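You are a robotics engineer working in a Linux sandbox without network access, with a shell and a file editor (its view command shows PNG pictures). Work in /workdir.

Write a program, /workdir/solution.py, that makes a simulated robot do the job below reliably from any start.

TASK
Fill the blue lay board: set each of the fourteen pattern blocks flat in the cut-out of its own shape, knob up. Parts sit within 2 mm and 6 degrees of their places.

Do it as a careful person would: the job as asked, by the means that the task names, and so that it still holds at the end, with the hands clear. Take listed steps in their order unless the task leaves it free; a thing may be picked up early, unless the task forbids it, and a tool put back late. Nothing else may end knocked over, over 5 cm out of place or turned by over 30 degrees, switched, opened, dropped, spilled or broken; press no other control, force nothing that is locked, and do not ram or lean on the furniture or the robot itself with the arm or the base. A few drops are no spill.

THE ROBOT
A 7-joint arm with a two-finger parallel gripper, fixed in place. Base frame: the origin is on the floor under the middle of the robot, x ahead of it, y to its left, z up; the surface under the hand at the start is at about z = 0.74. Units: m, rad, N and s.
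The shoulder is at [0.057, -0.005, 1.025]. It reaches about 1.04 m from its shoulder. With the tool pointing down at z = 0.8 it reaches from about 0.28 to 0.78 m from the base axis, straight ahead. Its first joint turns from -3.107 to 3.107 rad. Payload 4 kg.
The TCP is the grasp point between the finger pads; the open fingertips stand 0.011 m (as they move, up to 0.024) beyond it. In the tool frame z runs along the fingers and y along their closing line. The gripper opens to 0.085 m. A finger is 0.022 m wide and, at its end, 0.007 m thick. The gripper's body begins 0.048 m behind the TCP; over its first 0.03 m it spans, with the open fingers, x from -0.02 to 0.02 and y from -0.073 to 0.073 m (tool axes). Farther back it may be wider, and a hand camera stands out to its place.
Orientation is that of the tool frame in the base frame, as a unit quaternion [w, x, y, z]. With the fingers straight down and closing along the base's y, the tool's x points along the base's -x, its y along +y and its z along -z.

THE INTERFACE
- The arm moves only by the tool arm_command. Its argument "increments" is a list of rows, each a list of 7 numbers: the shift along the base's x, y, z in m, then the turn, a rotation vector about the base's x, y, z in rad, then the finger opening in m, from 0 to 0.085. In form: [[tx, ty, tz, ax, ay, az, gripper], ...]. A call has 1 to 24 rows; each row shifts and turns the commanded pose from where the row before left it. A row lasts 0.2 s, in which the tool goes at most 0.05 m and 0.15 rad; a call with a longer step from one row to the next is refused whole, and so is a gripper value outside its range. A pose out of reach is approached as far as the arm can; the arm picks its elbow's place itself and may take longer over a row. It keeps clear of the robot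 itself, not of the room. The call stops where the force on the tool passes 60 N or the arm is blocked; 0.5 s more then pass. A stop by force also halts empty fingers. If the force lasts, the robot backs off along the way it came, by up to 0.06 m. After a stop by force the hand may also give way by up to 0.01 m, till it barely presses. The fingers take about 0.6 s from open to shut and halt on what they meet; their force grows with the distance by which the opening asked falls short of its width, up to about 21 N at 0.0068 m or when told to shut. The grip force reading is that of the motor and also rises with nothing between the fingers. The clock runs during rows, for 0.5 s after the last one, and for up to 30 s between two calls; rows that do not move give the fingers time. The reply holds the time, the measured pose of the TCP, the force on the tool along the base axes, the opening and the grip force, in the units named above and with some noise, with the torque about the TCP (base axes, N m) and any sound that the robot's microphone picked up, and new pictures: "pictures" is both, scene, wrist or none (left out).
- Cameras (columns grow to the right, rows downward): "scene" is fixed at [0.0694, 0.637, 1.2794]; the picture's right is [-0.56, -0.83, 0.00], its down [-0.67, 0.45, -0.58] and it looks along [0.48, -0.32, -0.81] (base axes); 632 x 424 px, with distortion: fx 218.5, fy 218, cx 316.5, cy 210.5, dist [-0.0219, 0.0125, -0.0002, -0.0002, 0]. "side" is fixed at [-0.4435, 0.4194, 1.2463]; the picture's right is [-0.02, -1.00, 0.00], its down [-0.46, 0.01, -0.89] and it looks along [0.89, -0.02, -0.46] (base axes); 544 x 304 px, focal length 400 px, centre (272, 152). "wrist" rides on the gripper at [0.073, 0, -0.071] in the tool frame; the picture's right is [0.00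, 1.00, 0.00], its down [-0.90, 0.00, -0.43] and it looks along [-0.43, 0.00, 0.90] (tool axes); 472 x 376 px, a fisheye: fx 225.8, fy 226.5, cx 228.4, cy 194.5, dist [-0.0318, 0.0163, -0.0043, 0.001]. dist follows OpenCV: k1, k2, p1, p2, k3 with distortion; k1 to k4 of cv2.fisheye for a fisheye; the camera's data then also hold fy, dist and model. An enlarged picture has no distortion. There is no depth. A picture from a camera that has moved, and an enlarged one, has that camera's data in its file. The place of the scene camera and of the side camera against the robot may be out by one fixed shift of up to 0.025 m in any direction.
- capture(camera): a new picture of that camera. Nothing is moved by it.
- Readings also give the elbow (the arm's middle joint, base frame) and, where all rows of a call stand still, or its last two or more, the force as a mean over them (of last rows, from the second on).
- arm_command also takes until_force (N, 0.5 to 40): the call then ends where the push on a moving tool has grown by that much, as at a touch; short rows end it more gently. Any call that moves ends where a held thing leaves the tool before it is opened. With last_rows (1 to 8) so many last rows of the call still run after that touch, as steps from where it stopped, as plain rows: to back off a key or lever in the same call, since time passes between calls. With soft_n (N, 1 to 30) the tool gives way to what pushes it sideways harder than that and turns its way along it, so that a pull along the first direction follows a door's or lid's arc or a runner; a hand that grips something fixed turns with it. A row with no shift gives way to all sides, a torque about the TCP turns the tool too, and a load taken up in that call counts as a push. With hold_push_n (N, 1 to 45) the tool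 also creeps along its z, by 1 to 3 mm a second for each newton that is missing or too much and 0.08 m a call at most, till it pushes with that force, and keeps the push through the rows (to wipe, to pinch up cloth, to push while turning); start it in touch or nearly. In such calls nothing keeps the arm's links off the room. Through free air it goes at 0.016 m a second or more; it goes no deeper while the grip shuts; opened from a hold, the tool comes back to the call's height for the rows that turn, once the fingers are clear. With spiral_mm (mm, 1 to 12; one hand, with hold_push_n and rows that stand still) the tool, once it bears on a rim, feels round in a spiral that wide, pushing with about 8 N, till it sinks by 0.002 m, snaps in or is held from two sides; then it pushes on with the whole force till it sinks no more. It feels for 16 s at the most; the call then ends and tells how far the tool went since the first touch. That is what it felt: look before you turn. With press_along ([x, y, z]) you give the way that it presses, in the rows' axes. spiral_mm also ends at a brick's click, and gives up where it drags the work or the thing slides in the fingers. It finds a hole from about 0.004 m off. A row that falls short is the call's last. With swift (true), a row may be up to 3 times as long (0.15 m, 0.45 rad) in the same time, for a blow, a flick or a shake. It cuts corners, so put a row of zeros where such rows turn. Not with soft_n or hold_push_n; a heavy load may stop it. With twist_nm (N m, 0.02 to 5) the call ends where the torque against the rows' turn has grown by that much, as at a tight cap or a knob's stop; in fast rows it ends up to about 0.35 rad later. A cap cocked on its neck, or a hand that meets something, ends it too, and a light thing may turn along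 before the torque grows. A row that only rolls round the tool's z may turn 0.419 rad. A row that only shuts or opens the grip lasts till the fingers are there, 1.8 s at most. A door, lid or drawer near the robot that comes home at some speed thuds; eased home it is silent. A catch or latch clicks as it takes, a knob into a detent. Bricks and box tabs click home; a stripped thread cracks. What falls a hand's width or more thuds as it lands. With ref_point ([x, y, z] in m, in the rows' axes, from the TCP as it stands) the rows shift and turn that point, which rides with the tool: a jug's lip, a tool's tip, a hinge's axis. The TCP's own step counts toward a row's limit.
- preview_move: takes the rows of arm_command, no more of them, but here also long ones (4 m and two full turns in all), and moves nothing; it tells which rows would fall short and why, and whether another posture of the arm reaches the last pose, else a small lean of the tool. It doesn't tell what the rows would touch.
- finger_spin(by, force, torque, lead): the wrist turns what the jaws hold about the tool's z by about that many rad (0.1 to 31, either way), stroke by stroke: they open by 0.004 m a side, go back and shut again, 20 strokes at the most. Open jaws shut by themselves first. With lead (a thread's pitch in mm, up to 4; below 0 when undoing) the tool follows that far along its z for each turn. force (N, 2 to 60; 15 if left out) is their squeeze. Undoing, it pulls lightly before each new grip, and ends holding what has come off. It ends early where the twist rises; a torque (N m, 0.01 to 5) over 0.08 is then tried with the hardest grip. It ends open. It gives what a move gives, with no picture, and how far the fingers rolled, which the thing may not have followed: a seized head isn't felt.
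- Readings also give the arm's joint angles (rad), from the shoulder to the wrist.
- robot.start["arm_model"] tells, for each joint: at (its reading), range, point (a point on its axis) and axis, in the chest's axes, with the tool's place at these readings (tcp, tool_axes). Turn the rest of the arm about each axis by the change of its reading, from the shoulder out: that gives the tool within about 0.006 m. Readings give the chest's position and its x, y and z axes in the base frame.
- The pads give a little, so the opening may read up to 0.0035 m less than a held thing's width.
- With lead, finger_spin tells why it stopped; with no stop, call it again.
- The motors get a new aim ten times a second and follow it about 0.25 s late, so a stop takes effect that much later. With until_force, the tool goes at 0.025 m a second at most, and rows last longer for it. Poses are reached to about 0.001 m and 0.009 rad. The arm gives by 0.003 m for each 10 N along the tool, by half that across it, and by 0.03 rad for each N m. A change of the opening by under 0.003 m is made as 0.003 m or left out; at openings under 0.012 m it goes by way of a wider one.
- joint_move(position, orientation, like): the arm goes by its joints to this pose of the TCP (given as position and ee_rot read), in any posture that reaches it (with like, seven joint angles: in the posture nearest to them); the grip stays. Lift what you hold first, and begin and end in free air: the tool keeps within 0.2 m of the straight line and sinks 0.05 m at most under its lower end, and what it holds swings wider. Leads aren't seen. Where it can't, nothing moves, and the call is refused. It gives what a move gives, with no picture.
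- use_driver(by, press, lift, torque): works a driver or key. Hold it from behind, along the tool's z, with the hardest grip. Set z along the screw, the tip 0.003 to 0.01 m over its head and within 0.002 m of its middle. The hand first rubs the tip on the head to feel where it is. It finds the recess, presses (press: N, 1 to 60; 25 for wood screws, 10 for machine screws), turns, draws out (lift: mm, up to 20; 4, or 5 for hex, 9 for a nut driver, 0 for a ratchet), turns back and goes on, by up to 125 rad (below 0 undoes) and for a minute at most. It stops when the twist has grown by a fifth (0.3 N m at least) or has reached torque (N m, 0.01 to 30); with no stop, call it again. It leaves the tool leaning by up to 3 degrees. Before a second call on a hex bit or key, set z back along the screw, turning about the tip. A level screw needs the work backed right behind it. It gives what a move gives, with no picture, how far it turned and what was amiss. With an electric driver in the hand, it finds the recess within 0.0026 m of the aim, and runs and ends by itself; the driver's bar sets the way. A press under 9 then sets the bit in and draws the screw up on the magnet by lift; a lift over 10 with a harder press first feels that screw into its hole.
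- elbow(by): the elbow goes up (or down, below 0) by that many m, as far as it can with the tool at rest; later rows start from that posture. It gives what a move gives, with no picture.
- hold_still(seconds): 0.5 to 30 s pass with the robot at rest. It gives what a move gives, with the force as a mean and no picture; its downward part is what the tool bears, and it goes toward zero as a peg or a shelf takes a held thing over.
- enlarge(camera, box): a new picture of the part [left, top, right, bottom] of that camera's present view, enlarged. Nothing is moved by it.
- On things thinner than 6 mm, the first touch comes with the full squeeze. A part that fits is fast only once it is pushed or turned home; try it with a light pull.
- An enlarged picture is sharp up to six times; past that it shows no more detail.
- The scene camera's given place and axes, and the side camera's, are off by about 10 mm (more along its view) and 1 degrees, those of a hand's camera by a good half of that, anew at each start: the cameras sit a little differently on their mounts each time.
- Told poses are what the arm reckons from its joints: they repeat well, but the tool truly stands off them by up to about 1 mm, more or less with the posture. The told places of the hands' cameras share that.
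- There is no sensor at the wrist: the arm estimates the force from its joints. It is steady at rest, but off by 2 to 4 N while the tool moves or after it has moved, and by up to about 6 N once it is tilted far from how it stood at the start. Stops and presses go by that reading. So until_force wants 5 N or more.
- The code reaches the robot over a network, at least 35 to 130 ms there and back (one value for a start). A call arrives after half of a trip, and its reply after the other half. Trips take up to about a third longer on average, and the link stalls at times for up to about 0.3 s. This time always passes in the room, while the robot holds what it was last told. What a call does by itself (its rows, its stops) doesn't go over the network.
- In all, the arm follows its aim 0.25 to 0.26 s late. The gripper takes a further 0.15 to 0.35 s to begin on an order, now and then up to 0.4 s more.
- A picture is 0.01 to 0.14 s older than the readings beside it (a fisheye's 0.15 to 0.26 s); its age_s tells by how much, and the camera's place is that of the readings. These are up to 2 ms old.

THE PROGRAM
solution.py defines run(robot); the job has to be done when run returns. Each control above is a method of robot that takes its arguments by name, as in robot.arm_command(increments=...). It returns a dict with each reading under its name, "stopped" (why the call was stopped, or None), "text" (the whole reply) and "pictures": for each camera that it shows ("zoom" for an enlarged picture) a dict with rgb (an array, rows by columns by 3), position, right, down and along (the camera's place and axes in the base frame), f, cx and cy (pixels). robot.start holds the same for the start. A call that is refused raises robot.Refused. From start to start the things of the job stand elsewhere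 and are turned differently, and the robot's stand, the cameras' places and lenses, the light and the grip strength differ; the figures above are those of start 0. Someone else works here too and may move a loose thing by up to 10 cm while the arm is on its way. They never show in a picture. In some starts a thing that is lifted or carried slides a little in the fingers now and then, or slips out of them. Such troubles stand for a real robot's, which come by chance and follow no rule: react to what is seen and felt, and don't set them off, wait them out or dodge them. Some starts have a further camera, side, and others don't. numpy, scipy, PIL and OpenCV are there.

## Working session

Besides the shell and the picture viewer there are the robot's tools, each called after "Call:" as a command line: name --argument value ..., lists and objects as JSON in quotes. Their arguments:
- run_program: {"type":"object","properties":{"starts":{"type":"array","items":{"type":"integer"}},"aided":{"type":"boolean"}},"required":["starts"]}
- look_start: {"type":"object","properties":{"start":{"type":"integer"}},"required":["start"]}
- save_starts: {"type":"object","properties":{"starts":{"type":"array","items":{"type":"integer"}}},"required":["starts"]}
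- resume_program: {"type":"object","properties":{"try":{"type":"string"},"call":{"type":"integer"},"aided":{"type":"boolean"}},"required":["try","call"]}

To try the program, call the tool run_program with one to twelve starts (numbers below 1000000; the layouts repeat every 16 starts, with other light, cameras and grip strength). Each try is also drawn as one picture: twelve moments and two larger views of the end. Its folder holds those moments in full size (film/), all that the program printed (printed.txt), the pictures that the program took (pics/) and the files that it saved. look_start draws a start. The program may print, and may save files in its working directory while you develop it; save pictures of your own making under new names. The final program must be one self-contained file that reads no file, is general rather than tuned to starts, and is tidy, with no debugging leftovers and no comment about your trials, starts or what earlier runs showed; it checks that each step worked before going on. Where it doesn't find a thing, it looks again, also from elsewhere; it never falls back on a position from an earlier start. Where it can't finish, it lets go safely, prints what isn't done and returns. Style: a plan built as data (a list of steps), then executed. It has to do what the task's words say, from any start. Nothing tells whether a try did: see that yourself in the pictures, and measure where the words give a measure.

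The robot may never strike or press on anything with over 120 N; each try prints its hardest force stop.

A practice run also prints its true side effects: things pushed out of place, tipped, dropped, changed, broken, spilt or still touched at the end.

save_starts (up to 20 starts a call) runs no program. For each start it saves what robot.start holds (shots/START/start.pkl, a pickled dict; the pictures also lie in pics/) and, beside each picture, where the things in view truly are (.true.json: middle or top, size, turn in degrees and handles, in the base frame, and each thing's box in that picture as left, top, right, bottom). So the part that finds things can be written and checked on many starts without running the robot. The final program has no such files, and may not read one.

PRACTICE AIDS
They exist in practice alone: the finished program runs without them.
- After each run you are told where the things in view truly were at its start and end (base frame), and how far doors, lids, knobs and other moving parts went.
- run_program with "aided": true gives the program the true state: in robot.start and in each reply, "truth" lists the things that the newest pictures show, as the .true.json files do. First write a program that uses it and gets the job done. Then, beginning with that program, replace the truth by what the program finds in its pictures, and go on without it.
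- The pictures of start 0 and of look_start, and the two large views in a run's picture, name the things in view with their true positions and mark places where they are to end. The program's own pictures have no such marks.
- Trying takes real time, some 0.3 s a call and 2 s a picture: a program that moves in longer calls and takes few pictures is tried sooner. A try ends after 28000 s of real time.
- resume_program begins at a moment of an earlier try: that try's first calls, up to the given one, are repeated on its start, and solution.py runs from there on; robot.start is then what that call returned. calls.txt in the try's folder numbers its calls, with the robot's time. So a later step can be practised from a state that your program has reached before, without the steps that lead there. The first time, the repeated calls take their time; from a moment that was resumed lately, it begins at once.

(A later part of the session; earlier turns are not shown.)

Call:
run_program --starts '[2000,2001,2002,2003,2004,2005]'

```text
start 2000: the program ran to its end; ended at 497 s after 461 calls; force stops 0; side effects: none; picture: runs/017_start2000/film.png
truly, at the start (base frame, m): skirt block middle [0.584, 0.226, 0.753], turned -50.0 degrees; skirt block middle [0.096, 0.44, 0.753], turned 132.0 degrees; bodice block middle [0.346, 0.154, 0.753], turned -136.0 degrees; bodice block middle [0.268, 0.705, 0.753], turned -60.0 degrees; bodice block middle [0.41, 0.583, 0.753], turned 31.0 degrees; bodice block middle [0.639, -0.048, 0.753], turned -58.0 degrees; sleeve block middle [0.119, 0.643, 0.753], turned 92.0 degrees; sleeve block middle [0.734, 0.155, 0.753], turned -30.0 degrees; yoke block middle [0.198, 0.518, 0.753], turned 168.0 degrees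; collar block middle [0.619, 0.378, 0.753], turned 32.0 degrees; facing block middle [0.149, 0.345, 0.753], turned -25.0 degrees; pocket block middle [0.538, 0.067, 0.753], turned 176.0 degrees; cuff block middle [0.493, 0.01, 0.753], turned -94.0 degrees; cuff block middle [0.244, 0.585, 0.753], turned -99.0 degrees; lay board middle [0.37, 0.373, 0.749], turned -45.0 degrees
truly, at the end (base frame, m): skirt block middle [0.257, 0.428, 0.767], turned -45.0 degrees; skirt block middle [0.303, 0.381, 0.767], turned 135.0 degrees; bodice block middle [0.326, 0.51, 0.767], turned -45.0 degrees; bodice block middle [0.369, 0.468, 0.767], turned -45.0 degrees; bodice block middle [0.411, 0.427, 0.767], turned -45.0 degrees; bodice block middle [0.451, 0.385, 0.767], turned -45.0 degrees; sleeve block middle [0.486, 0.32, 0.767], turned -45.0 degrees; sleeve block middle [0.379, 0.352, 0.767], turned -45.0 degrees; yoke block middle [0.52, 0.353, 0.767], turned -45.0 degrees; collar block middle [0.345, 0.318, 0.767], turned -44.0 degrees; facing block middle [0.424, 0.304, 0.767], turned -45.0 degrees; pocket block middle [0.46, 0.27, 0.767], turned -45.0 degrees; cuff block middle [0.401, 0.262, 0.767], turned -45.0 degrees; cuff block middle [0.312, 0.301, 0.767], turned -45.0 degrees; lay board middle [0.37, 0.373, 0.749], turned -45.0 degrees
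All 14 blocks lie in their cut-outs.

start 2001: the program ran to its end; ended at 430 s after 427 calls; force stops 0; side effects: none; picture: runs/017_start2001/film.png
truly, at the start (base frame, m): skirt block middle [0.585, -0.469, 0.753], turned -101.0 degrees; skirt block middle [0.644, 0.461, 0.753], turned -147.0 degrees; bodice block middle [0.356, -0.323, 0.753], turned 151.0 degrees; bodice block middle [0.499, 0.375, 0.753], turned -110.0 degrees; bodice block middle [0.531, 0.27, 0.753], turned -117.0 degrees; bodice block middle [0.406, -0.212, 0.753], turned 98.0 degrees; sleeve block middle [0.397, 0.268, 0.753], turned -177.0 degrees; sleeve block middle [0.66, -0.357, 0.753], turned -146.0 degrees; yoke block middle [0.454, 0.495, 0.753], turned 8.0 degrees; collar block middle [0.56, -0.29, 0.753], turned -53.0 degrees; facing block middle [0.371, 0.419, 0.753], turned 105.0 degrees; pocket block middle [0.447, -0.385, 0.753], turned 3.0 degrees; cuff block middle [0.63, -0.253, 0.753], turned -113.0 degrees; cuff block middle [0.305, 0.228, 0.753], turned -115.0 degrees; lay board middle [0.525, 0.002, 0.749], turned -90.0 degrees
truly, at the end (base frame, m): skirt block middle [0.484, 0.121, 0.767], turned -90.0 degrees; skirt block middle [0.483, 0.056, 0.767], turned 90.0 degrees; bodice block middle [0.591, 0.13, 0.767], turned -89.0 degrees; bodice block middle [0.591, 0.07, 0.767], turned -90.0 degrees; bodice block middle [0.591, 0.011, 0.767], turned -90.0 degrees; bodice block middle [0.592, -0.047, 0.767], turned -90.0 degrees; sleeve block middle [0.57, -0.116, 0.767], turned -90.0 degrees; sleeve block middle [0.516, -0.019, 0.767], turned -90.0 degrees; yoke block middle [0.617, -0.117, 0.767], turned -90.0 degrees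; collar block middle [0.468, -0.019, 0.767], turned -90.0 degrees; facing block middle [0.514, -0.085, 0.767], turned -90.0 degrees; pocket block middle [0.515, -0.134, 0.767], turned -91.0 degrees; cuff block middle [0.469, -0.098, 0.767], turned -90.0 degrees; cuff block middle [0.433, -0.008, 0.767], turned -90.0 degrees; lay board middle [0.525, 0.002, 0.749], turned -90.0 degrees
All 14 blocks lie in their cut-outs.

start 2002: the program ran to its end; ended at 543 s after 509 calls; force stops 0; side effects: none; picture: runs/017_start2002/film.png
truly, at the start (base frame, m): skirt block middle [0.499, -0.234, 0.753], turned 97.0 degrees; skirt block middle [0.412, 0.355, 0.753], turned -5.0 degrees; bodice block middle [0.364, -0.273, 0.753], turned -8.0 degrees; bodice block middle [0.642, 0.492, 0.753], turned 49.0 degrees; bodice block middle [0.68, 0.319, 0.753], turned -1.0 degrees; bodice block middle [0.551, -0.373, 0.753], turned -21.0 degrees; sleeve block middle [0.477, 0.482, 0.753], turned -115.0 degrees; sleeve block middle [0.638, -0.219, 0.753], turned -109.0 degrees; yoke block middle [0.56, 0.329, 0.753], turned 8.0 degrees; collar block middle [0.363, -0.196, 0.753], turned 5.0 degrees; facing block middle [0.695, 0.214, 0.753], turned -17.0 degrees; pocket block middle [0.664, -0.34, 0.753], turned 70.0 degrees; cuff block middle [0.711, -0.124, 0.753], turned -114.0 degrees; cuff block middle [0.332, 0.387, 0.753], turned -84.0 degrees; lay board middle [0.525, 0.052, 0.749], turned -90.0 degrees
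truly, at the end (base frame, m): skirt block middle [0.485, 0.171, 0.767], turned -90.0 degrees; skirt block middle [0.484, 0.107, 0.767], turned 90.0 degrees; bodice block middle [0.591, 0.181, 0.767], turned -90.0 degrees; bodice block middle [0.591, 0.12, 0.767], turned -90.0 degrees; bodice block middle [0.592, 0.061, 0.767], turned -90.0 degrees; bodice block middle [0.592, 0.004, 0.767], turned -90.0 degrees; sleeve block middle [0.517, 0.032, 0.767], turned -90.0 degrees; sleeve block middle [0.571, -0.067, 0.767], turned -90.0 degrees; yoke block middle [0.618, -0.066, 0.767], turned -90.0 degrees; collar block middle [0.469, 0.031, 0.767], turned -90.0 degrees; facing block middle [0.515, -0.035, 0.767], turned -90.0 degrees; pocket block middle [0.515, -0.083, 0.767], turned -90.0 degrees; cuff block middle [0.433, 0.043, 0.767], turned -90.0 degrees; cuff block middle [0.469, -0.048, 0.767], turned -91.0 degrees; lay board middle [0.525, 0.052, 0.749], turned -90.0 degrees
All 14 blocks lie in their cut-outs.

start 2003: the program ran to its end; ended at 52 s after 201 calls; force stops 0; side effects: none; picture: runs/017_start2003/film.png
truly, at the start (base frame, m): skirt block middle [0.621, -0.288, 0.753], turned 131.0 degrees; skirt block middle [0.347, 0.218, 0.753], turned 70.0 degrees; bodice block middle [0.5, -0.57, 0.753], turned 21.0 degrees; bodice block middle [0.611, 0.353, 0.753], turned -114.0 degrees; bodice block middle [0.661, -0.054, 0.753], turned -57.0 degrees; bodice block middle [0.46, -0.312, 0.753], turned 104.0 degrees; sleeve block middle [0.445, 0.326, 0.753], turned -158.0 degrees; sleeve block middle [0.424, -0.437, 0.753], turned 87.0 degrees; yoke block middle [0.452, 0.218, 0.753], turned -92.0 degrees; collar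 block middle [0.629, -0.415, 0.753], turned 148.0 degrees; facing block middle [0.555, 0.249, 0.753], turned -159.0 degrees; pocket block middle [0.537, -0.399, 0.753], turned 32.0 degrees; cuff block middle [0.311, -0.264, 0.753], turned -132.0 degrees; cuff block middle [0.326, 0.403, 0.753], turned -48.0 degrees; lay board middle [0.475, -0.048, 0.749], turned -90.0 degrees
truly, at the end (base frame, m): skirt block middle [0.621, -0.288, 0.753], turned 131.0 degrees; skirt block middle [0.347, 0.218, 0.753], turned 70.0 degrees; bodice block middle [0.5, -0.57, 0.753], turned 21.0 degrees; bodice block middle [0.611, 0.353, 0.753], turned -114.0 degrees; bodice block middle [0.661, -0.054, 0.753], turned -57.0 degrees; bodice block middle [0.46, -0.312, 0.753], turned 104.0 degrees; sleeve block middle [0.445, 0.326, 0.753], turned -158.0 degrees; sleeve block middle [0.424, -0.437, 0.753], turned 87.0 degrees; yoke block middle [0.452, 0.218, 0.753], turned -92.0 degrees; collar block middle [0.629, -0.415, 0.753], turned 148.0 degrees; facing block middle [0.555, 0.249, 0.753], turned -159.0 degrees; pocket block middle [0.537, -0.399, 0.753], turned 32.0 degrees; cuff block middle [0.311, -0.264, 0.753], turned -132.0 degrees; cuff block middle [0.326, 0.403, 0.753], turned -48.0 degrees; lay board middle [0.475, -0.048, 0.749], turned -90.0 degrees
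survey: a place is out of the camera's reach
survey: a place is out of the camera's reach
survey: a place is out of the camera's reach
survey: a place is out of the camera's reach
Not done: no block lies flat in the cut-outs at [[0.383, -0.056], [0.438, 0.006], [0.429, 0.072], [0.418, -0.069], [0.419, -0.146], [0.463, -0.069], [0.463, -0.134], [0.467, -0.184], [0.517, -0.167], [0.536, 0.083], [0.539, -0.036], [0.536, 0.018], [0.539, -0.099], [0.565, -0.167]].

start 2004: the program ran to its end; ended at 5 s after 27 calls; force stops 0; side effects: none; picture: runs/017_start2004/film.png
truly, at the start (base frame, m): skirt block middle [0.716, 0.247, 0.753], turned 99.0 degrees; skirt block middle [0.182, 0.497, 0.753], turned 42.0 degrees; bodice block middle [0.595, 0.183, 0.753], turned 6.0 degrees; bodice block middle [0.193, 0.664, 0.753], turned 95.0 degrees; bodice block middle [0.158, 0.784, 0.753], turned 84.0 degrees; bodice block middle [0.586, 0.057, 0.753], turned -143.0 degrees; sleeve block middle [0.028, 0.565, 0.753], turned 54.0 degrees; sleeve block middle [0.692, 0.079, 0.753], turned 99.0 degrees; yoke block middle [0.079, 0.474, 0.753], turned 104.0 degrees; collar block middle [0.34, 0.218, 0.753], turned 51.0 degrees; facing block middle [0.294, 0.566, 0.753], turned -16.0 degrees; pocket block middle [0.807, 0.093, 0.753], turned 5.0 degrees; cuff block middle [0.652, -0.045, 0.753], turned -76.0 degrees; cuff block middle [0.075, 0.652, 0.753], turned 127.0 degrees
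truly, at the end (base frame, m): skirt block middle [0.716, 0.247, 0.753], turned 99.0 degrees; skirt block middle [0.182, 0.497, 0.753], turned 42.0 degrees; bodice block middle [0.595, 0.183, 0.753], turned 6.0 degrees; bodice block middle [0.193, 0.664, 0.753], turned 95.0 degrees; bodice block middle [0.158, 0.784, 0.753], turned 84.0 degrees; bodice block middle [0.586, 0.057, 0.753], turned -143.0 degrees; sleeve block middle [0.028, 0.565, 0.753], turned 54.0 degrees; sleeve block middle [0.692, 0.079, 0.753], turned 99.0 degrees; yoke block middle [0.079, 0.474, 0.753], turned 104.0 degrees; collar block middle [0.34, 0.218, 0.753], turned 51.0 degrees; facing block middle [0.294, 0.566, 0.753], turned -16.0 degrees; pocket block middle [0.807, 0.093, 0.753], turned 5.0 degrees; cuff block middle [0.652, -0.045, 0.753], turned -76.0 degrees; cuff block middle [0.075, 0.652, 0.753], turned 127.0 degrees
read_board: the board could not be read
read_board: the board could not be read
read_board: the board could not be read
read_board: the board could not be read
Not done: the board could not be read, and no block was moved.

start 2005: the program ran to its end; ended at 494 s after 459 calls; force stops 0; side effects: none; picture: runs/017_start2005/film.png
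truly, at the start (base frame, m): skirt block middle [0.708, -0.262, 0.753], turned 131.0 degrees; skirt block middle [0.468, 0.229, 0.753], turned -96.0 degrees; bodice block middle [0.421, -0.473, 0.753], turned 110.0 degrees; bodice block middle [0.694, 0.318, 0.753], turned -8.0 degrees; bodice block middle [0.45, 0.355, 0.753], turned 147.0 degrees; bodice block middle [0.434, -0.252, 0.753], turned -145.0 degrees; sleeve block middle [0.421, 0.521, 0.753], turned -157.0 degrees; sleeve block middle [0.61, -0.463, 0.753], turned 8.0 degrees; yoke block middle [0.569, 0.463, 0.753], turned -92.0 degrees; collar block middle [0.401, -0.095, 0.753], turned 113.0 degrees; facing block middle [0.563, 0.351, 0.753], turned 5.0 degrees; pocket block middle [0.56, -0.226, 0.753], turned 22.0 degrees; cuff block middle [0.511, -0.365, 0.753], turned -165.0 degrees; cuff block middle [0.723, 0.454, 0.753], turned 2.0 degrees; lay board middle [0.575, 0.002, 0.749], turned -90.0 degrees
truly, at the end (base frame, m): skirt block middle [0.534, 0.121, 0.767], turned -90.0 degrees; skirt block middle [0.534, 0.056, 0.767], turned 90.0 degrees; bodice block middle [0.641, 0.131, 0.767], turned -90.0 degrees; bodice block middle [0.641, 0.07, 0.767], turned -90.0 degrees; bodice block middle [0.642, 0.011, 0.767], turned -90.0 degrees; bodice block middle [0.642, -0.047, 0.767], turned -90.0 degrees; sleeve block middle [0.62, -0.117, 0.767], turned -90.0 degrees; sleeve block middle [0.566, -0.019, 0.767], turned -90.0 degrees; yoke block middle [0.667, -0.117, 0.767], turned -90.0 degrees; collar block middle [0.518, -0.018, 0.767], turned -90.0 degrees; facing block middle [0.564, -0.085, 0.767], turned -91.0 degrees; pocket block middle [0.565, -0.134, 0.767], turned -90.0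 degrees; cuff block middle [0.484, -0.008, 0.767], turned -90.0 degrees; cuff block middle [0.519, -0.098, 0.767], turned -90.0 degrees; lay board middle [0.575, 0.002, 0.749], turned -90.0 degrees
All 14 blocks lie in their cut-outs.
```

View /workdir/runs/017_start2003/film.png

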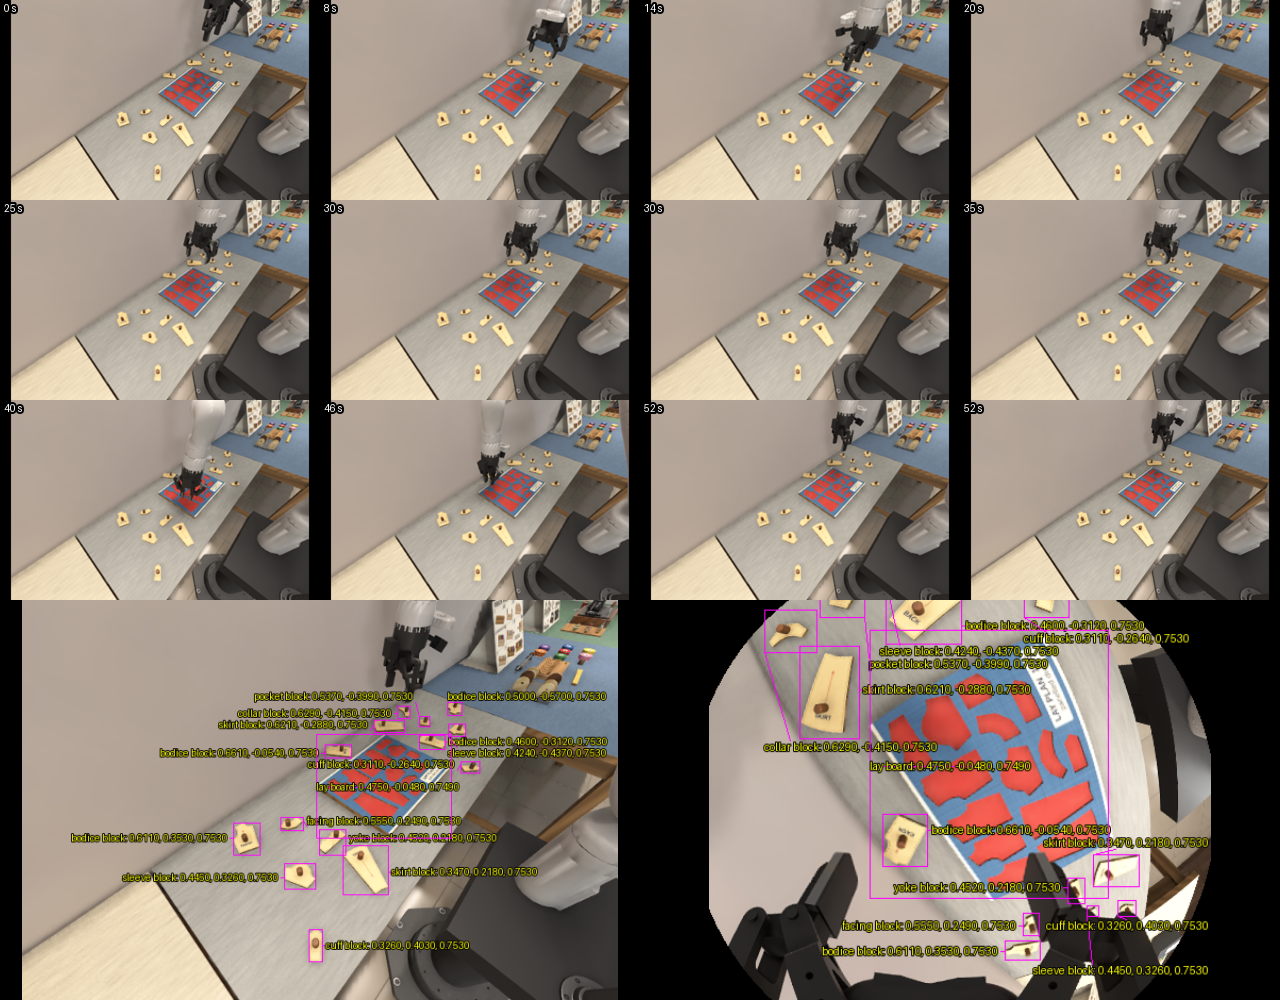

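View /workdir/runs/017_start2004/film.png

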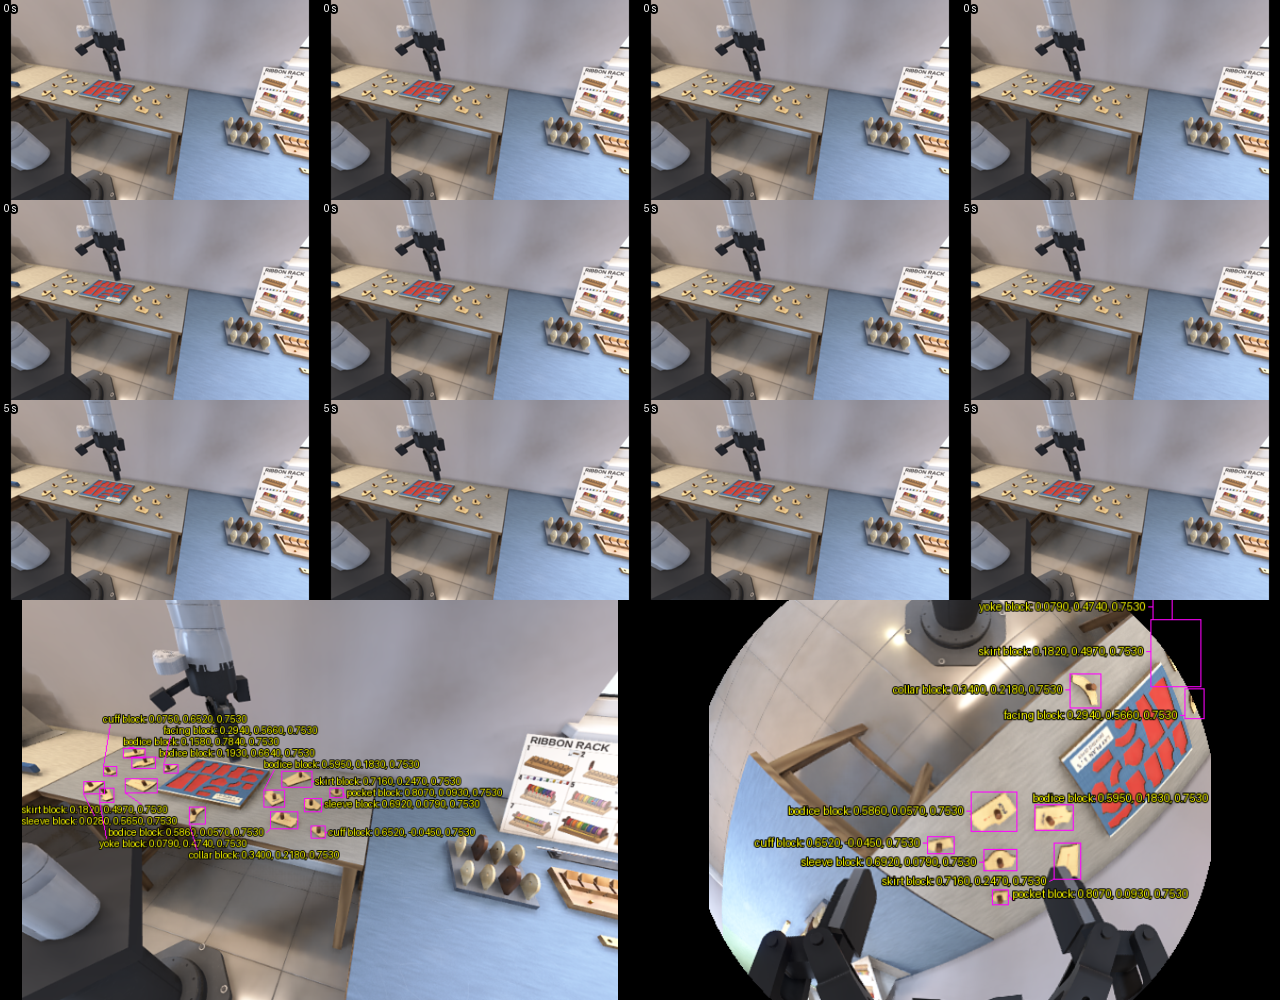

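```bash
cd /workdir && cat runs/017_start2004/calls.txt | cut -c1-220; ls runs/017_start2004/pics; echo; cut -c1-160 runs/017_start2003/calls.txt | head -80; ls runs/017_start2003/pics | wc -l
```

```text
1 0.2 s preview_move
2 0.4 s preview_move
3 0.5 s preview_move
4 0.6 s preview_move
5 0.8 s preview_move
6 0.9 s preview_move
7 1.0 s preview_move
8 1.1 s preview_move
9 1.3 s preview_move
10 1.4 s preview_move
11 1.5 s preview_move
12 1.7 s preview_move
13 1.8 s preview_move
14 1.9 s preview_move
15 2.1 s preview_move
16 2.2 s preview_move
17 2.3 s preview_move
18 2.5 s preview_move
19 2.6 s preview_move
20 2.8 s preview_move
21 2.9 s preview_move
22 3.0 s preview_move
23 3.1 s preview_move
24 3.3 s preview_move
25 3.4 s preview_move
26 3.5 s preview_move
27 4.8 s arm_command
000_scene.json
000_scene.png
000_side.json
000_side.png
000_wrist.json
000_wrist.png

1 0.2 s preview_move
2 0.3 s preview_move
3 1.9 s arm_command
4 2.0 s capture
5 2.2 s enlarge
6 2.3 s enlarge
7 2.4 s enlarge
8 2.5 s enlarge
9 2.6 s enlarge
10 2.7 s enlarge
11 2.9 s enlarge
12 2.9 s enlarge
13 3.0 s enlarge
14 3.2 s enlarge
15 3.2 s enlarge
16 3.4 s enlarge
17 3.5 s enlarge
18 3.6 s enlarge
19 3.7 s enlarge
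20 3.8 s preview_move
21 3.9 s preview_move
22 7.7 s arm_command
23 7.8 s enlarge
24 7.9 s preview_move
25 8.0 s preview_move
26 11.8 s arm_command
27 11.9 s enlarge
28 12.1 s preview_move
29 12.2 s preview_move
30 14.0 s arm_command
31 14.1 s enlarge
32 14.2 s preview_move
33 14.3 s preview_move
34 18.1 s arm_command
35 18.2 s enlarge
36 19.7 s preview_move
37 19.8 s preview_move
38 19.9 s preview_move
39 20.0 s preview_move
40 20.1 s preview_move
41 20.2 s preview_move
42 20.3 s preview_move
43 20.4 s preview_move
44 20.4 s preview_move
45 20.5 s preview_move
46 20.6 s preview_move
47 20.7 s preview_move
48 20.8 s preview_move
49 20.9 s preview_move
50 21.0 s preview_move
51 21.1 s preview_move
52 21.2 s preview_move
53 21.3 s preview_move
54 21.4 s preview_move
55 21.5 s preview_move
56 21.6 s preview_move
57 21.6 s preview_move
58 21.7 s preview_move
59 21.8 s preview_move
60 21.9 s preview_move
61 22.0 s preview_move
62 22.1 s preview_move
63 22.2 s preview_move
64 22.3 s preview_move
65 22.4 s preview_move
66 22.5 s preview_move
67 22.6 s preview_move
68 22.7 s preview_move
69 24.1 s arm_command
70 24.2 s capture
71 24.3 s preview_move
72 24.4 s preview_move
73 24.5 s preview_move
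74 24.6 s preview_move
75 24.7 s preview_move
76 24.8 s preview_move
77 24.9 s preview_move
78 25.0 s preview_move
79 25.1 s preview_move
80 25.2 s preview_move
66
```

```bash
cd /workdir && sed -n 520,1060p solution.py
```

```text
def cues(view):
    """Two images: pale wood (1, elsewhere -1, 0 if hidden), and nearness to a seam line."""
    smooth = cv2.GaussianBlur(view.rgb, (0, 0), 0.7)
    lineless = cv2.morphologyEx(smooth, cv2.MORPH_CLOSE, np.ones((5, 5)))
    wood = is_pale_wood(lineless)
    hidden = is_dark_wood(lineless) | (view.covered > 0)
    lines = np.clip((1 - smooth.sum(axis=-1) / (lineless.sum(axis=-1) + 1) - 0.03) / 0.05, 0, 1)
    lines *= cv2.erode((wood & ~hidden).astype(np.uint8), np.ones((3, 3)))
    lines = cv2.GaussianBlur(cv2.dilate(lines, np.ones((5, 5))), (0, 0), 2.0)
    return np.dstack([np.where(wood, 1, np.where(hidden, 0, -1)), lines]).astype(np.float32)


def rough_poses(view, planes, cutouts, yaws, span):
    """Likely poses of blocks of these shapes on these planes, best first: (cut-out, pose).

    `span` limits how far from a plane's origin a block's middle may lie.
    """
    image = cues(view)
    patches = [Patch(plane, 160, 0.00125) for plane in planes]
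    spectra = fft.rfft2([np.moveaxis(view.sample(image, patch.points), -1, 0) for patch in patches])
    grid = Patch(np.eye(4), 160, 0.00125)
    near = np.linalg.norm(grid.points, axis=-1) <= span
    matches = []
    for cutout in cutouts:
        for yaw in yaws:
            kernel = np.conj(fft.rfft2(fft.ifftshift(cutout.pattern(grid, yaw), axes=(1, 2))))
            scores = fft.irfft2((spectra * kernel).sum(axis=1))[:, near]
            for number in np.argsort(-scores.max(axis=1))[:3]:
                cell = scores[number].argmax()
                matches.append((scores[number, cell], cutout, planes[number] @ flat(grid.points[near][cell], 0, yaw)))
    taken = []
    for _, cutout, pose in sorted(matches, key=lambda match: -match[0]):
        edge = carry(pose, cutout.edge[::8])
        if all(other is not cutout or np.abs(edge - there).max() > 0.008 for other, there in taken):
            taken.append((cutout, edge))
            yield cutout, pose


def fit_block(view, cutout, pose, slack, reaches=(0.003, 0.002, 0.001, 0.0005)):
    pose, seen = fit_curves(view, pose, [(cutout.seam, cutout.seam_normals, find_seam)], slack, reaches)
    hidden = 0
    if cutout.knob is not None:
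        hidden = view.mask(cutout.knob_slices(pose))
    shown = view.sees(carry(pose, cutout.seam), hidden)
    return Block(cutout, pose, seen[shown].sum() / max(shown.sum(), 0.2 * len(seen)))


def match_block(view, planes, cutouts, slack, yaws=np.arange(72) * np.pi / 36, span=0.05):
    """The likeliest blocks near these planes, best first."""
    blocks = [fit_block(view, cutout, pose, slack, (0.003, 0.003, 0.002, 0.001, 0.0005))
              for cutout, pose in islice(rough_poses(view, planes, cutouts, yaws, span), 8)]
    return sorted(blocks, key=lambda block: -block.score)


def find_knob(view, block):
    """The foot of a block's knob in the block's frame, or None."""
    patch = Patch(block.pose, 400, 0.0004)
    dark = is_dark_wood(view.colours(patch.points)).astype(np.float32)
    room = cv2.erode(patch.draw(block.cutout.edge), np.ones((21, 21))) > 0
    eye = carry(np.linalg.inv(block.pose), view.pose[:3, 3])
    knob, small = np.zeros(2), Patch(block.pose, 241, patch.pitch)
    for _ in range(3):
        stretch = eye[2] / (eye[2] - KNOB_HEIGHT)
        top = (knob + ring(KNOB_RADIUS) - eye[:2]) * stretch + eye[:2] - knob
        inside = small.draw(cv2.convexHull(np.vstack([ring(KNOB_RADIUS), top]).astype(np.float32))[:, 0])
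        around = cv2.dilate(inside, np.ones((9, 9))) - inside
        scores = cv2.filter2D(dark, -1, inside / inside.sum() - 0.5 * around / around.sum())
        row, column = np.unravel_index(np.where(room, scores, -9).argmax(), scores.shape)
        knob = patch.local((column, row))
    return knob if scores[row, column] > 0.45 else None


def find_toppled(view, place, level):
    """Look for a block that lies on its side, which from above is a T.

    Returns the frame in which its knob leaves the plate along x, or None.
    """
    patch, small = Patch(flat(place, level), 180, 0.0007), Patch(np.eye(4), 61, 0.0007)
    colours = cv2.GaussianBlur(view.colours(patch.points), (0, 0), 0.7)
    knob, plate = is_dark_wood(colours), is_tan_wood(colours)
    parts = ((1.0, knob, rectangle((0.0045, 0.0055)) + (0.0055, 0)),
             (1.0, plate, rectangle((0.002, 0.016)) - (0.003, 0)),
             (-0.5, knob | plate, rectangle((0.004, 0.004)) + (0.005, 0.012)),
             (-0.5, knob | plate, rectangle((0.004, 0.004)) + (0.005, -0.012)))
    matches = []
    for yaw in np.arange(72) * np.pi / 36:
        scores = 0
        for weight, image, area in parts:
            kernel = small.draw(carry(flat((0, 0), 0, yaw), area)[:, :2])
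            scores += weight * cv2.filter2D(image.astype(np.float32), -1, kernel / kernel.sum())
        cell = np.unravel_index(scores.argmax(), scores.shape)
        matches.append((scores[cell], flat(patch.points[cell], level, yaw)))
    score, pose = max(matches, key=lambda match: match[0])
    return pose if score > 1.7 else None


def find_loose(view, bench, board, seated):
    """Signs of blocks on the bench, but for the seated ones, given as (cut-out, pose).

    Returns (distance from the camera, place) for those seen whole and for those seen in part.
    """
    patch = Patch(flat(view.pose[:2, 3], LYING_Z + 0.004), 400, 0.0015)
    colours = view.colours(patch.points)
    local = carry(np.linalg.inv(bench), patch.points)[..., :2]
    on_bench = np.all(np.abs(local) < BENCH_HALF + (-0.015, 0.005), axis=-1)
    shown = view.sample(1 - view.covered, patch.points) > 0
    corners = carry(board, rectangle(BOARD_HALF + 0.003))
    sides = view.mask(np.array([a, b, at_height(b[:2], BENCH_Z), at_height(a[:2], BENCH_Z)])
                      for a, b in zip(corners, np.roll(corners, 1, axis=0)))
    sides &= 1 - view.mask([carry(board, rectangle(BOARD_HALF - 0.003))])
    sides = cv2.dilate(sides, np.ones((3, 3)))
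    tops = view.mask(carry(pose, 1.15 * cutout.edge) for cutout, pose in seated)
    knobs = view.mask(circle for cutout, pose in seated for circle in cutout.knob_slices(pose, 0.004))
    signs = np.zeros(on_bench.shape, np.uint8)
    for test, known, width, longest in ((is_pale_wood, tops, 3, 0.3), (is_dark_wood, knobs, 6, 0.045)):
        found = test(colours) & on_bench & shown & (view.sample(known | sides, patch.points) == 0)
        found = ndimage.binary_opening(found, np.ones((width, width)))
        _, labels, boxes, _ = cv2.connectedComponentsWithStats(found.astype(np.uint8))
        likely = (boxes[:, 2:4].max(axis=1) * patch.pitch < longest) & (boxes[:, 4] * patch.pitch ** 2 > 1e-4)
        signs |= found & likely[labels]
    count, labels = cv2.connectedComponents(cv2.dilate(signs, np.ones((5, 5))))
    fringe = ~ndimage.binary_erosion(shown, iterations=2)
    whole, part = [], []
    for label in range(1, count):
        place = patch.points[(labels == label) & (signs > 0)][:, :2].mean(axis=0)
        if abs(carry(np.linalg.inv(bench), at_height(place, BOARD_Z))[1]) < BENCH_HALF[1] - 0.008:
            sightings = part if fringe[labels == label].any() else whole
            sightings.append((np.linalg.norm(place - view.pose[:2, 3]), place))
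    return whole, part


# ---------------------------------------------------------------- the arm

class Trouble(Exception):
    """A step did not work out."""


DOWN = np.diag([-1.0, 1.0, -1.0])   # the tool pointing down, camera towards -x
FINGERTIP = 0.024                   # beyond the TCP, on a knob
FINGER_HALF_WIDTH = 0.011
WRIST = 0.310                       # behind the TCP
ARM_REACH = 0.712                   # from shoulder to wrist, elbow still a little bent
INNER_REACH = 0.285                 # of the wrist from the base's axis
WALL_GAP = 0.012
CLEAR_Z = SEATED_Z + KNOB_HEIGHT + 0.012    # fingertips and load stay above this on their way
FINGER = [(FINGERTIP, 0.007), (0.015, 0.007), (0.013, 0.012),   # z and thickness there
          (-0.018, 0.014), (-0.026, 0.032), (-0.045, 0.045)]
HAND = np.array([                   # balls that cover the hand: x, y, z and radius, tool frame
    [0, 0.016, 0.012, 0.015], [0, -0.016, 0.012, 0.015],
    [0, 0.030, -0.025, 0.018], [0, -0.030, -0.025, 0.018],
    [0, 0.054, -0.060, 0.020], [0, -0.054, -0.060, 0.020],
    [0, 0, -0.120, 0.043], [0, 0, -0.200, 0.046], [0, 0, -WRIST, 0.075],
    [-0.042, 0.008, -0.115, 0.022], [-0.042, -0.008, -0.115, 0.022],
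    [0.060, 0.025, -0.150, 0.026], [0.060, -0.025, -0.150, 0.026],
    [0.087, 0, -0.092, 0.027]])


def finger_slices(opening):
    """Cross-sections of the two fingers, four corners each, in the tool frame."""
    return np.array([[at_height(rectangle((0.010, thickness / 2)) + (0, side * (opening + thickness) / 2), z)
                      for z, thickness in FINGER] for side in (1, -1)])


def tool_pose(position, yaw, lean=0.0):
    """The tool looking along `yaw`, its wrist leant forward about the closing line."""
    return frame(position, turn((0, 0, yaw)) @ turn((0, lean, 0)) @ DOWN)


def to_posture(pose):
    """Position, lean about the base's x and y, and yaw."""
    lean = np.cross((0, 0, -1), pose[:3, 2]) / np.sinc(tilt(pose) / np.pi)
    return np.r_[pose[:3, 3], lean[:2], heading(turn(-lean) @ pose[:3, :3] @ DOWN)]


def to_pose(posture):
    return frame(posture[:3], turn((*posture[3:5], 0)) @ turn((0, 0, posture[5])) @ DOWN)


class Arm:
    """Motion that keeps off the wall, and the hand camera."""

    def __init__(self, robot):
        self.robot = robot
        self.note(robot.start)
        self.lens = View(robot.start["pictures"]["wrist"])
        self.bracket = np.linalg.inv(self.pose) @ self.lens.told
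        self.mount, self.tint = np.eye(4), None
        self.shoulder = np.add(robot.start["chest position"], robot.start["arm_model"]["point"][1])
        self.opening = min(self.width, 0.085)
        self.bench = None
        self.load = np.zeros((0, 3))    # outline of the held block, tool frame

    def note(self, reply):
        w, x, y, z = reply["ee_rot"]
        self.pose = frame(reply["position"], Rotation.from_quat((x, y, z, w)).as_matrix())
        self.width, self.roll = reply["opening"], reply["joint angles"][6]
        return reply

    def wall_excess(self, pose):
        """How much too close to the wall the hand or its load would be."""
        if self.bench is None:
            return -np.inf
        local = np.linalg.inv(self.bench) @ pose
        far = np.r_[carry(local, HAND[:, :3])[:, 1] + HAND[:, 3], carry(local, self.load)[:, 1]]
        return far.max() - (BENCH_HALF[1] - WALL_GAP)

    def reach_excess(self, pose):
        return np.linalg.norm(carry(pose, (0, 0, -WRIST)) - self.shoulder) - ARM_REACH

    def inner_excess(self, pose):
        return INNER_REACH - np.linalg.norm(carry(pose, (0, 0, -WRIST))[:2])

    def excess(self, pose):
        return max(self.wall_excess(pose), self.reach_excess(pose), self.inner_excess(pose))

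    def allows(self, pose):
        lowest = (carry(pose, HAND[4:, :3])[:, 2] - HAND[4:, 3]).min()
        return self.excess(pose) <= 0 and lowest > CLEAR_Z - 0.005

    def aloft(self, pose):
        """The pose raised, where needed, until fingertips and load clear all knobs."""
        points = np.vstack([finger_slices(self.opening)[:, 0].reshape(-1, 3) + (0, 0, 0.006), self.load])
        return raised(pose, max(CLEAR_Z - carry(pose, points)[:, 2].min(), 0))

    def within_bounds(self, pose):
        """The pose shifted sideways until it is in reach and clear of the wall."""
        pose = pose.copy()
        for _ in range(6):
            outward = (pose[:3, 3] - self.shoulder)[:2]
            way = max(self.inner_excess(pose) + 0.02, 0) - max(self.reach_excess(pose), 0)
            pose[:2, 3] += way * outward / np.linalg.norm(outward)
            if self.wall_excess(pose) > 0:
                pose[:2, 3] -= self.wall_excess(pose) * self.bench[:2, 1]
        return pose

    def swing(self, start, end):
        """How far the arm turns about its base between two positions."""
        (x0, y0), (x1, y1) = start[:2] - self.shoulder[:2], end[:2] - self.shoulder[:2]
        return wrap(np.arctan2(y1, x1) - np.arctan2(y0, x0))

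    def roll_at(self, pose):
        """Roughly the last joint's angle at a pose."""
        here, there = to_posture(self.pose), to_posture(pose)
        return wrap(self.roll + there[5] - here[5] - self.swing(here, there))

    def routes(self, start, roll, poses):
        """Ways through the poses, as postures: the wrist may turn either way round."""
        if not poses:
            yield [start]
            return
        end = to_posture(poses[0])
        short = wrap(end[5] - start[5])
        after = roll + short - self.swing(start, end)
        for lap in sorted((0, -2 * np.pi, 2 * np.pi), key=lambda lap: abs(after + lap) + 0.05 * abs(lap)):
            if abs(after + lap) < 4.0:
                posture = np.r_[end[:5], start[5] + short + lap]
                for rest in self.routes(posture, after + lap, poses[1:]):
                    yield [start] + rest

    def rows(self, start, end, shift=0.04, angle=0.12):
        """Rows from one posture to another, bowing away from the wall where needed."""
        postures = np.linspace(start, end, 121)
        excess = np.array([self.wall_excess(to_pose(posture)) for posture in postures])
        if excess.max() > 0:
            allowed = np.linspace(max(excess[0], 0), max(excess[-1], 0), len(postures))
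            postures[:, :2] -= np.outer(np.maximum(excess - allowed, 0), self.bench[:2, 1])
        steps = np.diff(postures, axis=0)
        effort = np.r_[0, np.cumsum(np.maximum(np.linalg.norm(steps[:, :3], axis=1) / shift,
                                               np.linalg.norm(steps[:, 3:], axis=1) / angle) + 1e-6)]
        marks = np.linspace(0, effort[-1], int(np.ceil(effort[-1])) + 1)
        poses = [to_pose(np.array([np.interp(mark, effort, part) for part in postures.T])) for mark in marks]
        return [[*(b[:3, 3] - a[:3, 3]).tolist(),
                 *Rotation.from_matrix(b[:3, :3] @ a[:3, :3].T).as_rotvec().tolist(), self.opening]
                for a, b in zip(poses, poses[1:])]

    def route(self, poses):
        """A way through the poses that the arm can go, or None."""
        for route in self.routes(to_posture(self.pose), self.roll, poses):
            rows = [row for a, b in zip(route, route[1:]) for row in self.rows(a, b, 0.3, 0.9)]
            try:
                if "would fall short" not in self.robot.preview_move(increments=rows):
                    return route
            except self.robot.Refused:
                continue
        return None

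    def first_reachable(self, options):
        """The first of several series of poses that the arm can go through, or None."""
        return next((poses for poses in islice(options, 30) if self.route(poses)), None)

    def send(self, rows, **options):
        """Run rows; returns why they were stopped, if they were."""
        for first in range(0, len(rows), 24):
            reply = self.note(self.robot.arm_command(increments=rows[first:first + 24], **options))
            if len(self.load) and self.width < KNOB_RADIUS:
                raise Trouble("a block slipped out of the fingers")
            if reply["stopped"]:
                return reply["stopped"]
        return None

    def rest(self, count=2):
        return [[0.0] * 6 + [self.opening]] * count

    def shift(self, pose, pace=0.04, **options):
        """A short straight move; returns why it was stopped, if it was."""
        start, end = to_posture(self.pose), to_posture(pose)
        end[5] = start[5] + wrap(end[5] - start[5])
        return self.send(self.rows(start, end, pace) + self.rest(), **options)

    def travel(self, pose):
        """A move through free air."""
        route = self.route([pose])
        if route is None:
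            raise Trouble("the arm finds no way to its next pose")
        stopped = self.send(self.rows(*route) + self.rest())
        if stopped or np.linalg.norm(self.pose[:3, 3] - pose[:3, 3]) > 0.008:
            raise Trouble(f"the arm did not arrive ({stopped})")

    def rise(self):
        pose = self.aloft(self.pose)
        if pose[2, 3] > self.pose[2, 3] + 0.002 and self.shift(pose, pace=0.02):
            raise Trouble("the hand was stopped on its way up")

    def grip(self, opening):
        self.opening = opening
        self.send(self.rest(4))

    def camera(self, pose):
        return pose @ self.bracket @ self.mount

    def view(self, picture):
        view = View(picture, self.mount, self.tint)
        for finger in carry(self.pose, finger_slices(self.width)):
            for pair in zip(finger, finger[1:]):
                pixels = np.round(view.project(np.vstack(pair))).astype(np.int32)
                cv2.fillPoly(view.covered, [cv2.convexHull(pixels)], 1)
        return view

    def picture(self):
        return self.view(self.robot.capture(camera="wrist")["pictures"]["wrist"])

    def close_up(self, points):
        """An enlarged, undistorted picture that just holds the given points."""
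        lens, camera = self.lens, self.camera(self.pose)
        rays = carry(np.linalg.inv(camera), points)
        rays = rays[:, :2] / np.maximum(rays[:, 2:], 0.02)
        wanted = np.array([rays.min(axis=0), rays.max(axis=0)])
        pixels = lens.project(points, camera)
        box = np.array([pixels.min(axis=0), pixels.max(axis=0)])
        matrix = np.array([[lens.focal[0], 0, lens.centre[0]], [0, lens.focal[1], lens.centre[1]], [0, 0, 1]])
        for _ in range(12):     # the picture is cut round the box's undistorted outline
            box = np.clip(box, [[0, 0], [20, 20]], [lens.size - 20, lens.size])
            box[1] = np.maximum(box[1], box[0] + 20)
            grid = np.stack(np.meshgrid(*np.linspace(box[0], box[1], 5).T), axis=-1).reshape(1, -1, 2)
            got = cv2.fisheye.undistortPoints(grid, matrix, np.array(lens.dist))[0]
            asked = box.copy()
            box += 0.6 * lens.focal * (np.arctan(wanted) - np.arctan([got.min(axis=0), got.max(axis=0)]))
        asked = np.clip(asked + [[-3], [4]], 0, lens.size)
        reply = self.robot.enlarge(camera="wrist", box=asked.astype(int).ravel().tolist())
        return self.view(reply["pictures"]["zoom"])


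# ---------------------------------------------------------------- the job

LOOK_Z = 0.855          # TCP height for a close look
SURVEY_Z = 0.930        # and for one over the bench
OPEN = 0.085
APPROACH_OPENING = 0.028
RELEASE_OPENING = 0.022
HOVER = 0.002           # of a block's underside over the board, for lining up
TOUCH = 8.0             # N
TOPPLED_HEIGHT = 0.022  # of a narrow block that lies on its side
MAX_FAILURES = 8        # with one block
YAWS = np.arange(24) * np.pi / 12
LEANS = np.radians([0, -10, 10, -15, 15, -20, 20, -25, 25, -30, 30, 35, 40, 45])
BOARD_SLACK = np.array([0.0015, 0.0015, 0.0007, 0.003, 0.003, 0.006])
FLUSH = np.array([0.002, 0.002, 0.0001, 0.001, 0.001, 0.05])


def touching_pose(point, depth, yaw, lean):
    """The tool, its axis through a point, with a corner of its fingertips `depth` below that point."""
    reach = (depth - FINGER_HALF_WIDTH * abs(np.sin(lean))) / np.cos(lean)
    return tool_pose(point, yaw, lean) @ frame((0, 0, reach - FINGERTIP))


def grasp_pose(block, yaw, lean):
    """The tool on the knob, the fingertips just clear of the block's top."""
    return block.pose @ touching_pose((*block.cutout.knob, 0.013), 0.0105, yaw - heading(block.pose), lean)


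def backed_off(block, pose, distance):
    """A pose shifted along the block's knob."""
    return frame(distance * block.pose[:3, 2]) @ pose


def askew_planes(place):
    """Planes in which a block may lie that rests on an edge or on other blocks."""
    tilts = np.vstack([(0, 0), ring(0.21, 6), ring(0.42, 12), ring(0.63, 16)])
    return [frame((*place, LYING_Z + height), turn((*lean, 0)))
            for height in np.arange(0.004, 0.045, 0.008) for lean in tilts]


class Job:
    """What is known of the scene, and the steps that plans are made of."""

    def __init__(self, robot):
        self.robot, self.arm = robot, Arm(robot)
        self.cutouts, self.tiles = [], []
        self.board = None           # the board's frame when it was read
        self.moved = np.eye(4)      # how it has moved since
        self.nearby = np.eye(4)     # the same, as last seen round the cut-out at hand
        self.litter = []            # places of loose things on the bench
        self.spots = []             # those of them that are still to be visited
        self.hints = []             # places where a block was left or lost
        self.balked = []            # grasps in which the fingers met something
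        self.toppled = None         # the place of a block that lies on its side
        self.block = None           # the block being dealt with
        self.grasp = None           # how it is to be taken
        self.hold = None            # its pose in the tool frame while it is held
        self.searches = 0           # since the last block was found
        self.inspected = False

    @property
    def missing(self):
        return [cutout for cutout in self.cutouts if cutout.rest is None]

    @property
    def filled(self):
        return [cutout for cutout in self.cutouts if cutout.rest is not None]

    @property
    def wanted(self):
        return [cutout for cutout in self.missing if cutout.failures < MAX_FAILURES]

    @property
    def holding(self):
        return len(self.arm.load) > 0 and self.arm.width > KNOB_RADIUS

    def on_board(self, place, margin=0.0):
        local = carry(np.linalg.inv(self.moved @ self.board), at_height(place[:2], BOARD_Z))
        return np.all(np.abs(local[:2]) < BOARD_HALF + margin)

    # ----- looking

    def look_at(self, points, z):
        """Take the camera, with the TCP at height z, to where it sees the points well."""
        arm, middle = self.arm, points.mean(axis=0)
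        options = []
        for yaw in YAWS:
            pose = tool_pose((*middle[:2], z), yaw)
            camera = arm.camera(pose)
            ahead = 0.15 * (camera[2, 3] - middle[2]) * np.array([np.cos(yaw), np.sin(yaw)])
            pose[:2, 3] += middle[:2] - ahead - camera[:2, 3]
            pose = arm.within_bounds(pose)
            camera = arm.camera(pose)
            pixels = arm.lens.project(points, camera)
            hidden = ~arm.lens.shows(pixels, 5) | (pixels[:, 1] > arm.lens.centre[1] + 45)
            roll = arm.roll_at(pose)
            cost = 3 * hidden.mean() + 6 * np.linalg.norm(camera[:2, 3] - middle[:2]) \
                + 0.1 * abs(roll - arm.roll) + max(abs(roll) - 2.3, 0)
            options.append((cost, [pose]))
        poses = arm.first_reachable(by_cost(options))
        if poses is None:
            raise Trouble("a place is out of the camera's reach")
        arm.rise()
        arm.travel(poses[0])

    def find_board(self):
        """Find the board, and with it the bench and the wall, in any camera."""
        arm = self.arm
        self.searches += 1
        if arm.bench is None:
            arm.bench = next((bench for bench in map(spot_board, self.wide_views()) if bench is not None), None)
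        if arm.bench is None:
            raise Trouble("the board is nowhere to be seen")

    def wide_views(self):
        """The first pictures, then new ones with the arm swung round its base."""
        pictures = self.robot.start["pictures"]
        yield from (View(pictures[camera]) for camera in ("wrist", "scene", "side") if camera in pictures)
        arm = self.arm
        for bearing in np.radians([0, 45, 90, -45, -90]):
            arm.travel(tool_pose((0.42 * np.cos(bearing), 0.42 * np.sin(bearing), 1.05), bearing))
            yield arm.picture()
            yield View(self.robot.capture(camera="scene")["pictures"]["scene"])

    def stations(self):
        """Tool poses that show the whole board from several sides."""
        arm = self.arm
        facing = heading(arm.bench) + np.pi / 2 + 0.2 * (self.searches - 1)
        poses = []
        for quarter, place in ((0, (0, -0.045, 0.27)), (1, (0.06, 0.05, 0.31)), (2, (0.05, 0.045, 0.27)),
                               (3, (-0.06, -0.07, 0.31)), (2, (-0.07, 0, 0.30))):
            pose = tool_pose((0, 0, 0), facing + quarter * np.pi / 2)
            pose[:3, 3] = carry(arm.bench, place) - arm.camera(pose)[:3, 3]
            pose = arm.within_bounds(pose)
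            roll = arm.roll_at(pose)
            pose[:3, :3] = turn((0, 0, np.clip(roll, -2.6, 2.6) - roll)) @ pose[:3, :3]
            poses.append(arm.within_bounds(pose))
        return sorted(poses, key=lambda pose: abs(arm.roll_at(pose) - np.sign(arm.roll) * np.pi))

    def read_board(self):
        """Trace the cut-outs, and learn from them how the hand camera is mounted."""
        arm, board = self.arm, self.arm.bench
        views, overview, details = [], None, []
        for pose in self.stations():
            if not arm.route([pose]):
                continue
            arm.travel(pose)
            if not views:
                seen = spot_board(arm.picture())
                board = board if seen is None else seen
            view = arm.close_up(carry(board, rectangle(BOARD_HALF + 0.005)))
            outlines = find_cutouts(view)
            if len(outlines) >= 8:
                views.append(view)
            if len(outlines) == BLOCK_COUNT and overview is None:
                overview = view
                details = [arm.close_up(at_height(outline.points + 0.008 * outline.normals, BOARD_Z))
                           for outline in outlines]
        if len(views) < 3 or overview is None:
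            raise Trouble("the board could not be read")
        mount, error = calibrate(views)
        for view in details:
            view.pose = view.told @ np.linalg.inv(overview.told) @ overview.pose
        outlines = [sharpen(outline, details) for outline in find_cutouts(overview)]
        if error > 0.5 or len(outlines) != BLOCK_COUNT:
            raise Trouble("the views of the board disagree")
        seen = spot_board(overview)
        self.board = board if seen is None else seen
        if np.abs(carry(np.linalg.inv(arm.bench) @ self.board, rectangle(BOARD_HALF))[:, :2]
                  - rectangle(BOARD_HALF)).max() < 0.06:
            arm.bench = self.board
        arm.mount, arm.tint, self.searches = mount, np.median([view.tint for view in views], axis=0), 0
        self.cutouts, self.tiles = [Cutout(outline) for outline in outlines], tiles(outlines)

    def follow_board(self):
        """Look whether the board still lies where it did, and follow it if not."""
        arm, corners = self.arm, carry(self.board, rectangle(BOARD_HALF))
        arm.opening = OPEN
        self.look_at(carry(self.moved, corners), SURVEY_Z + 0.03)
```

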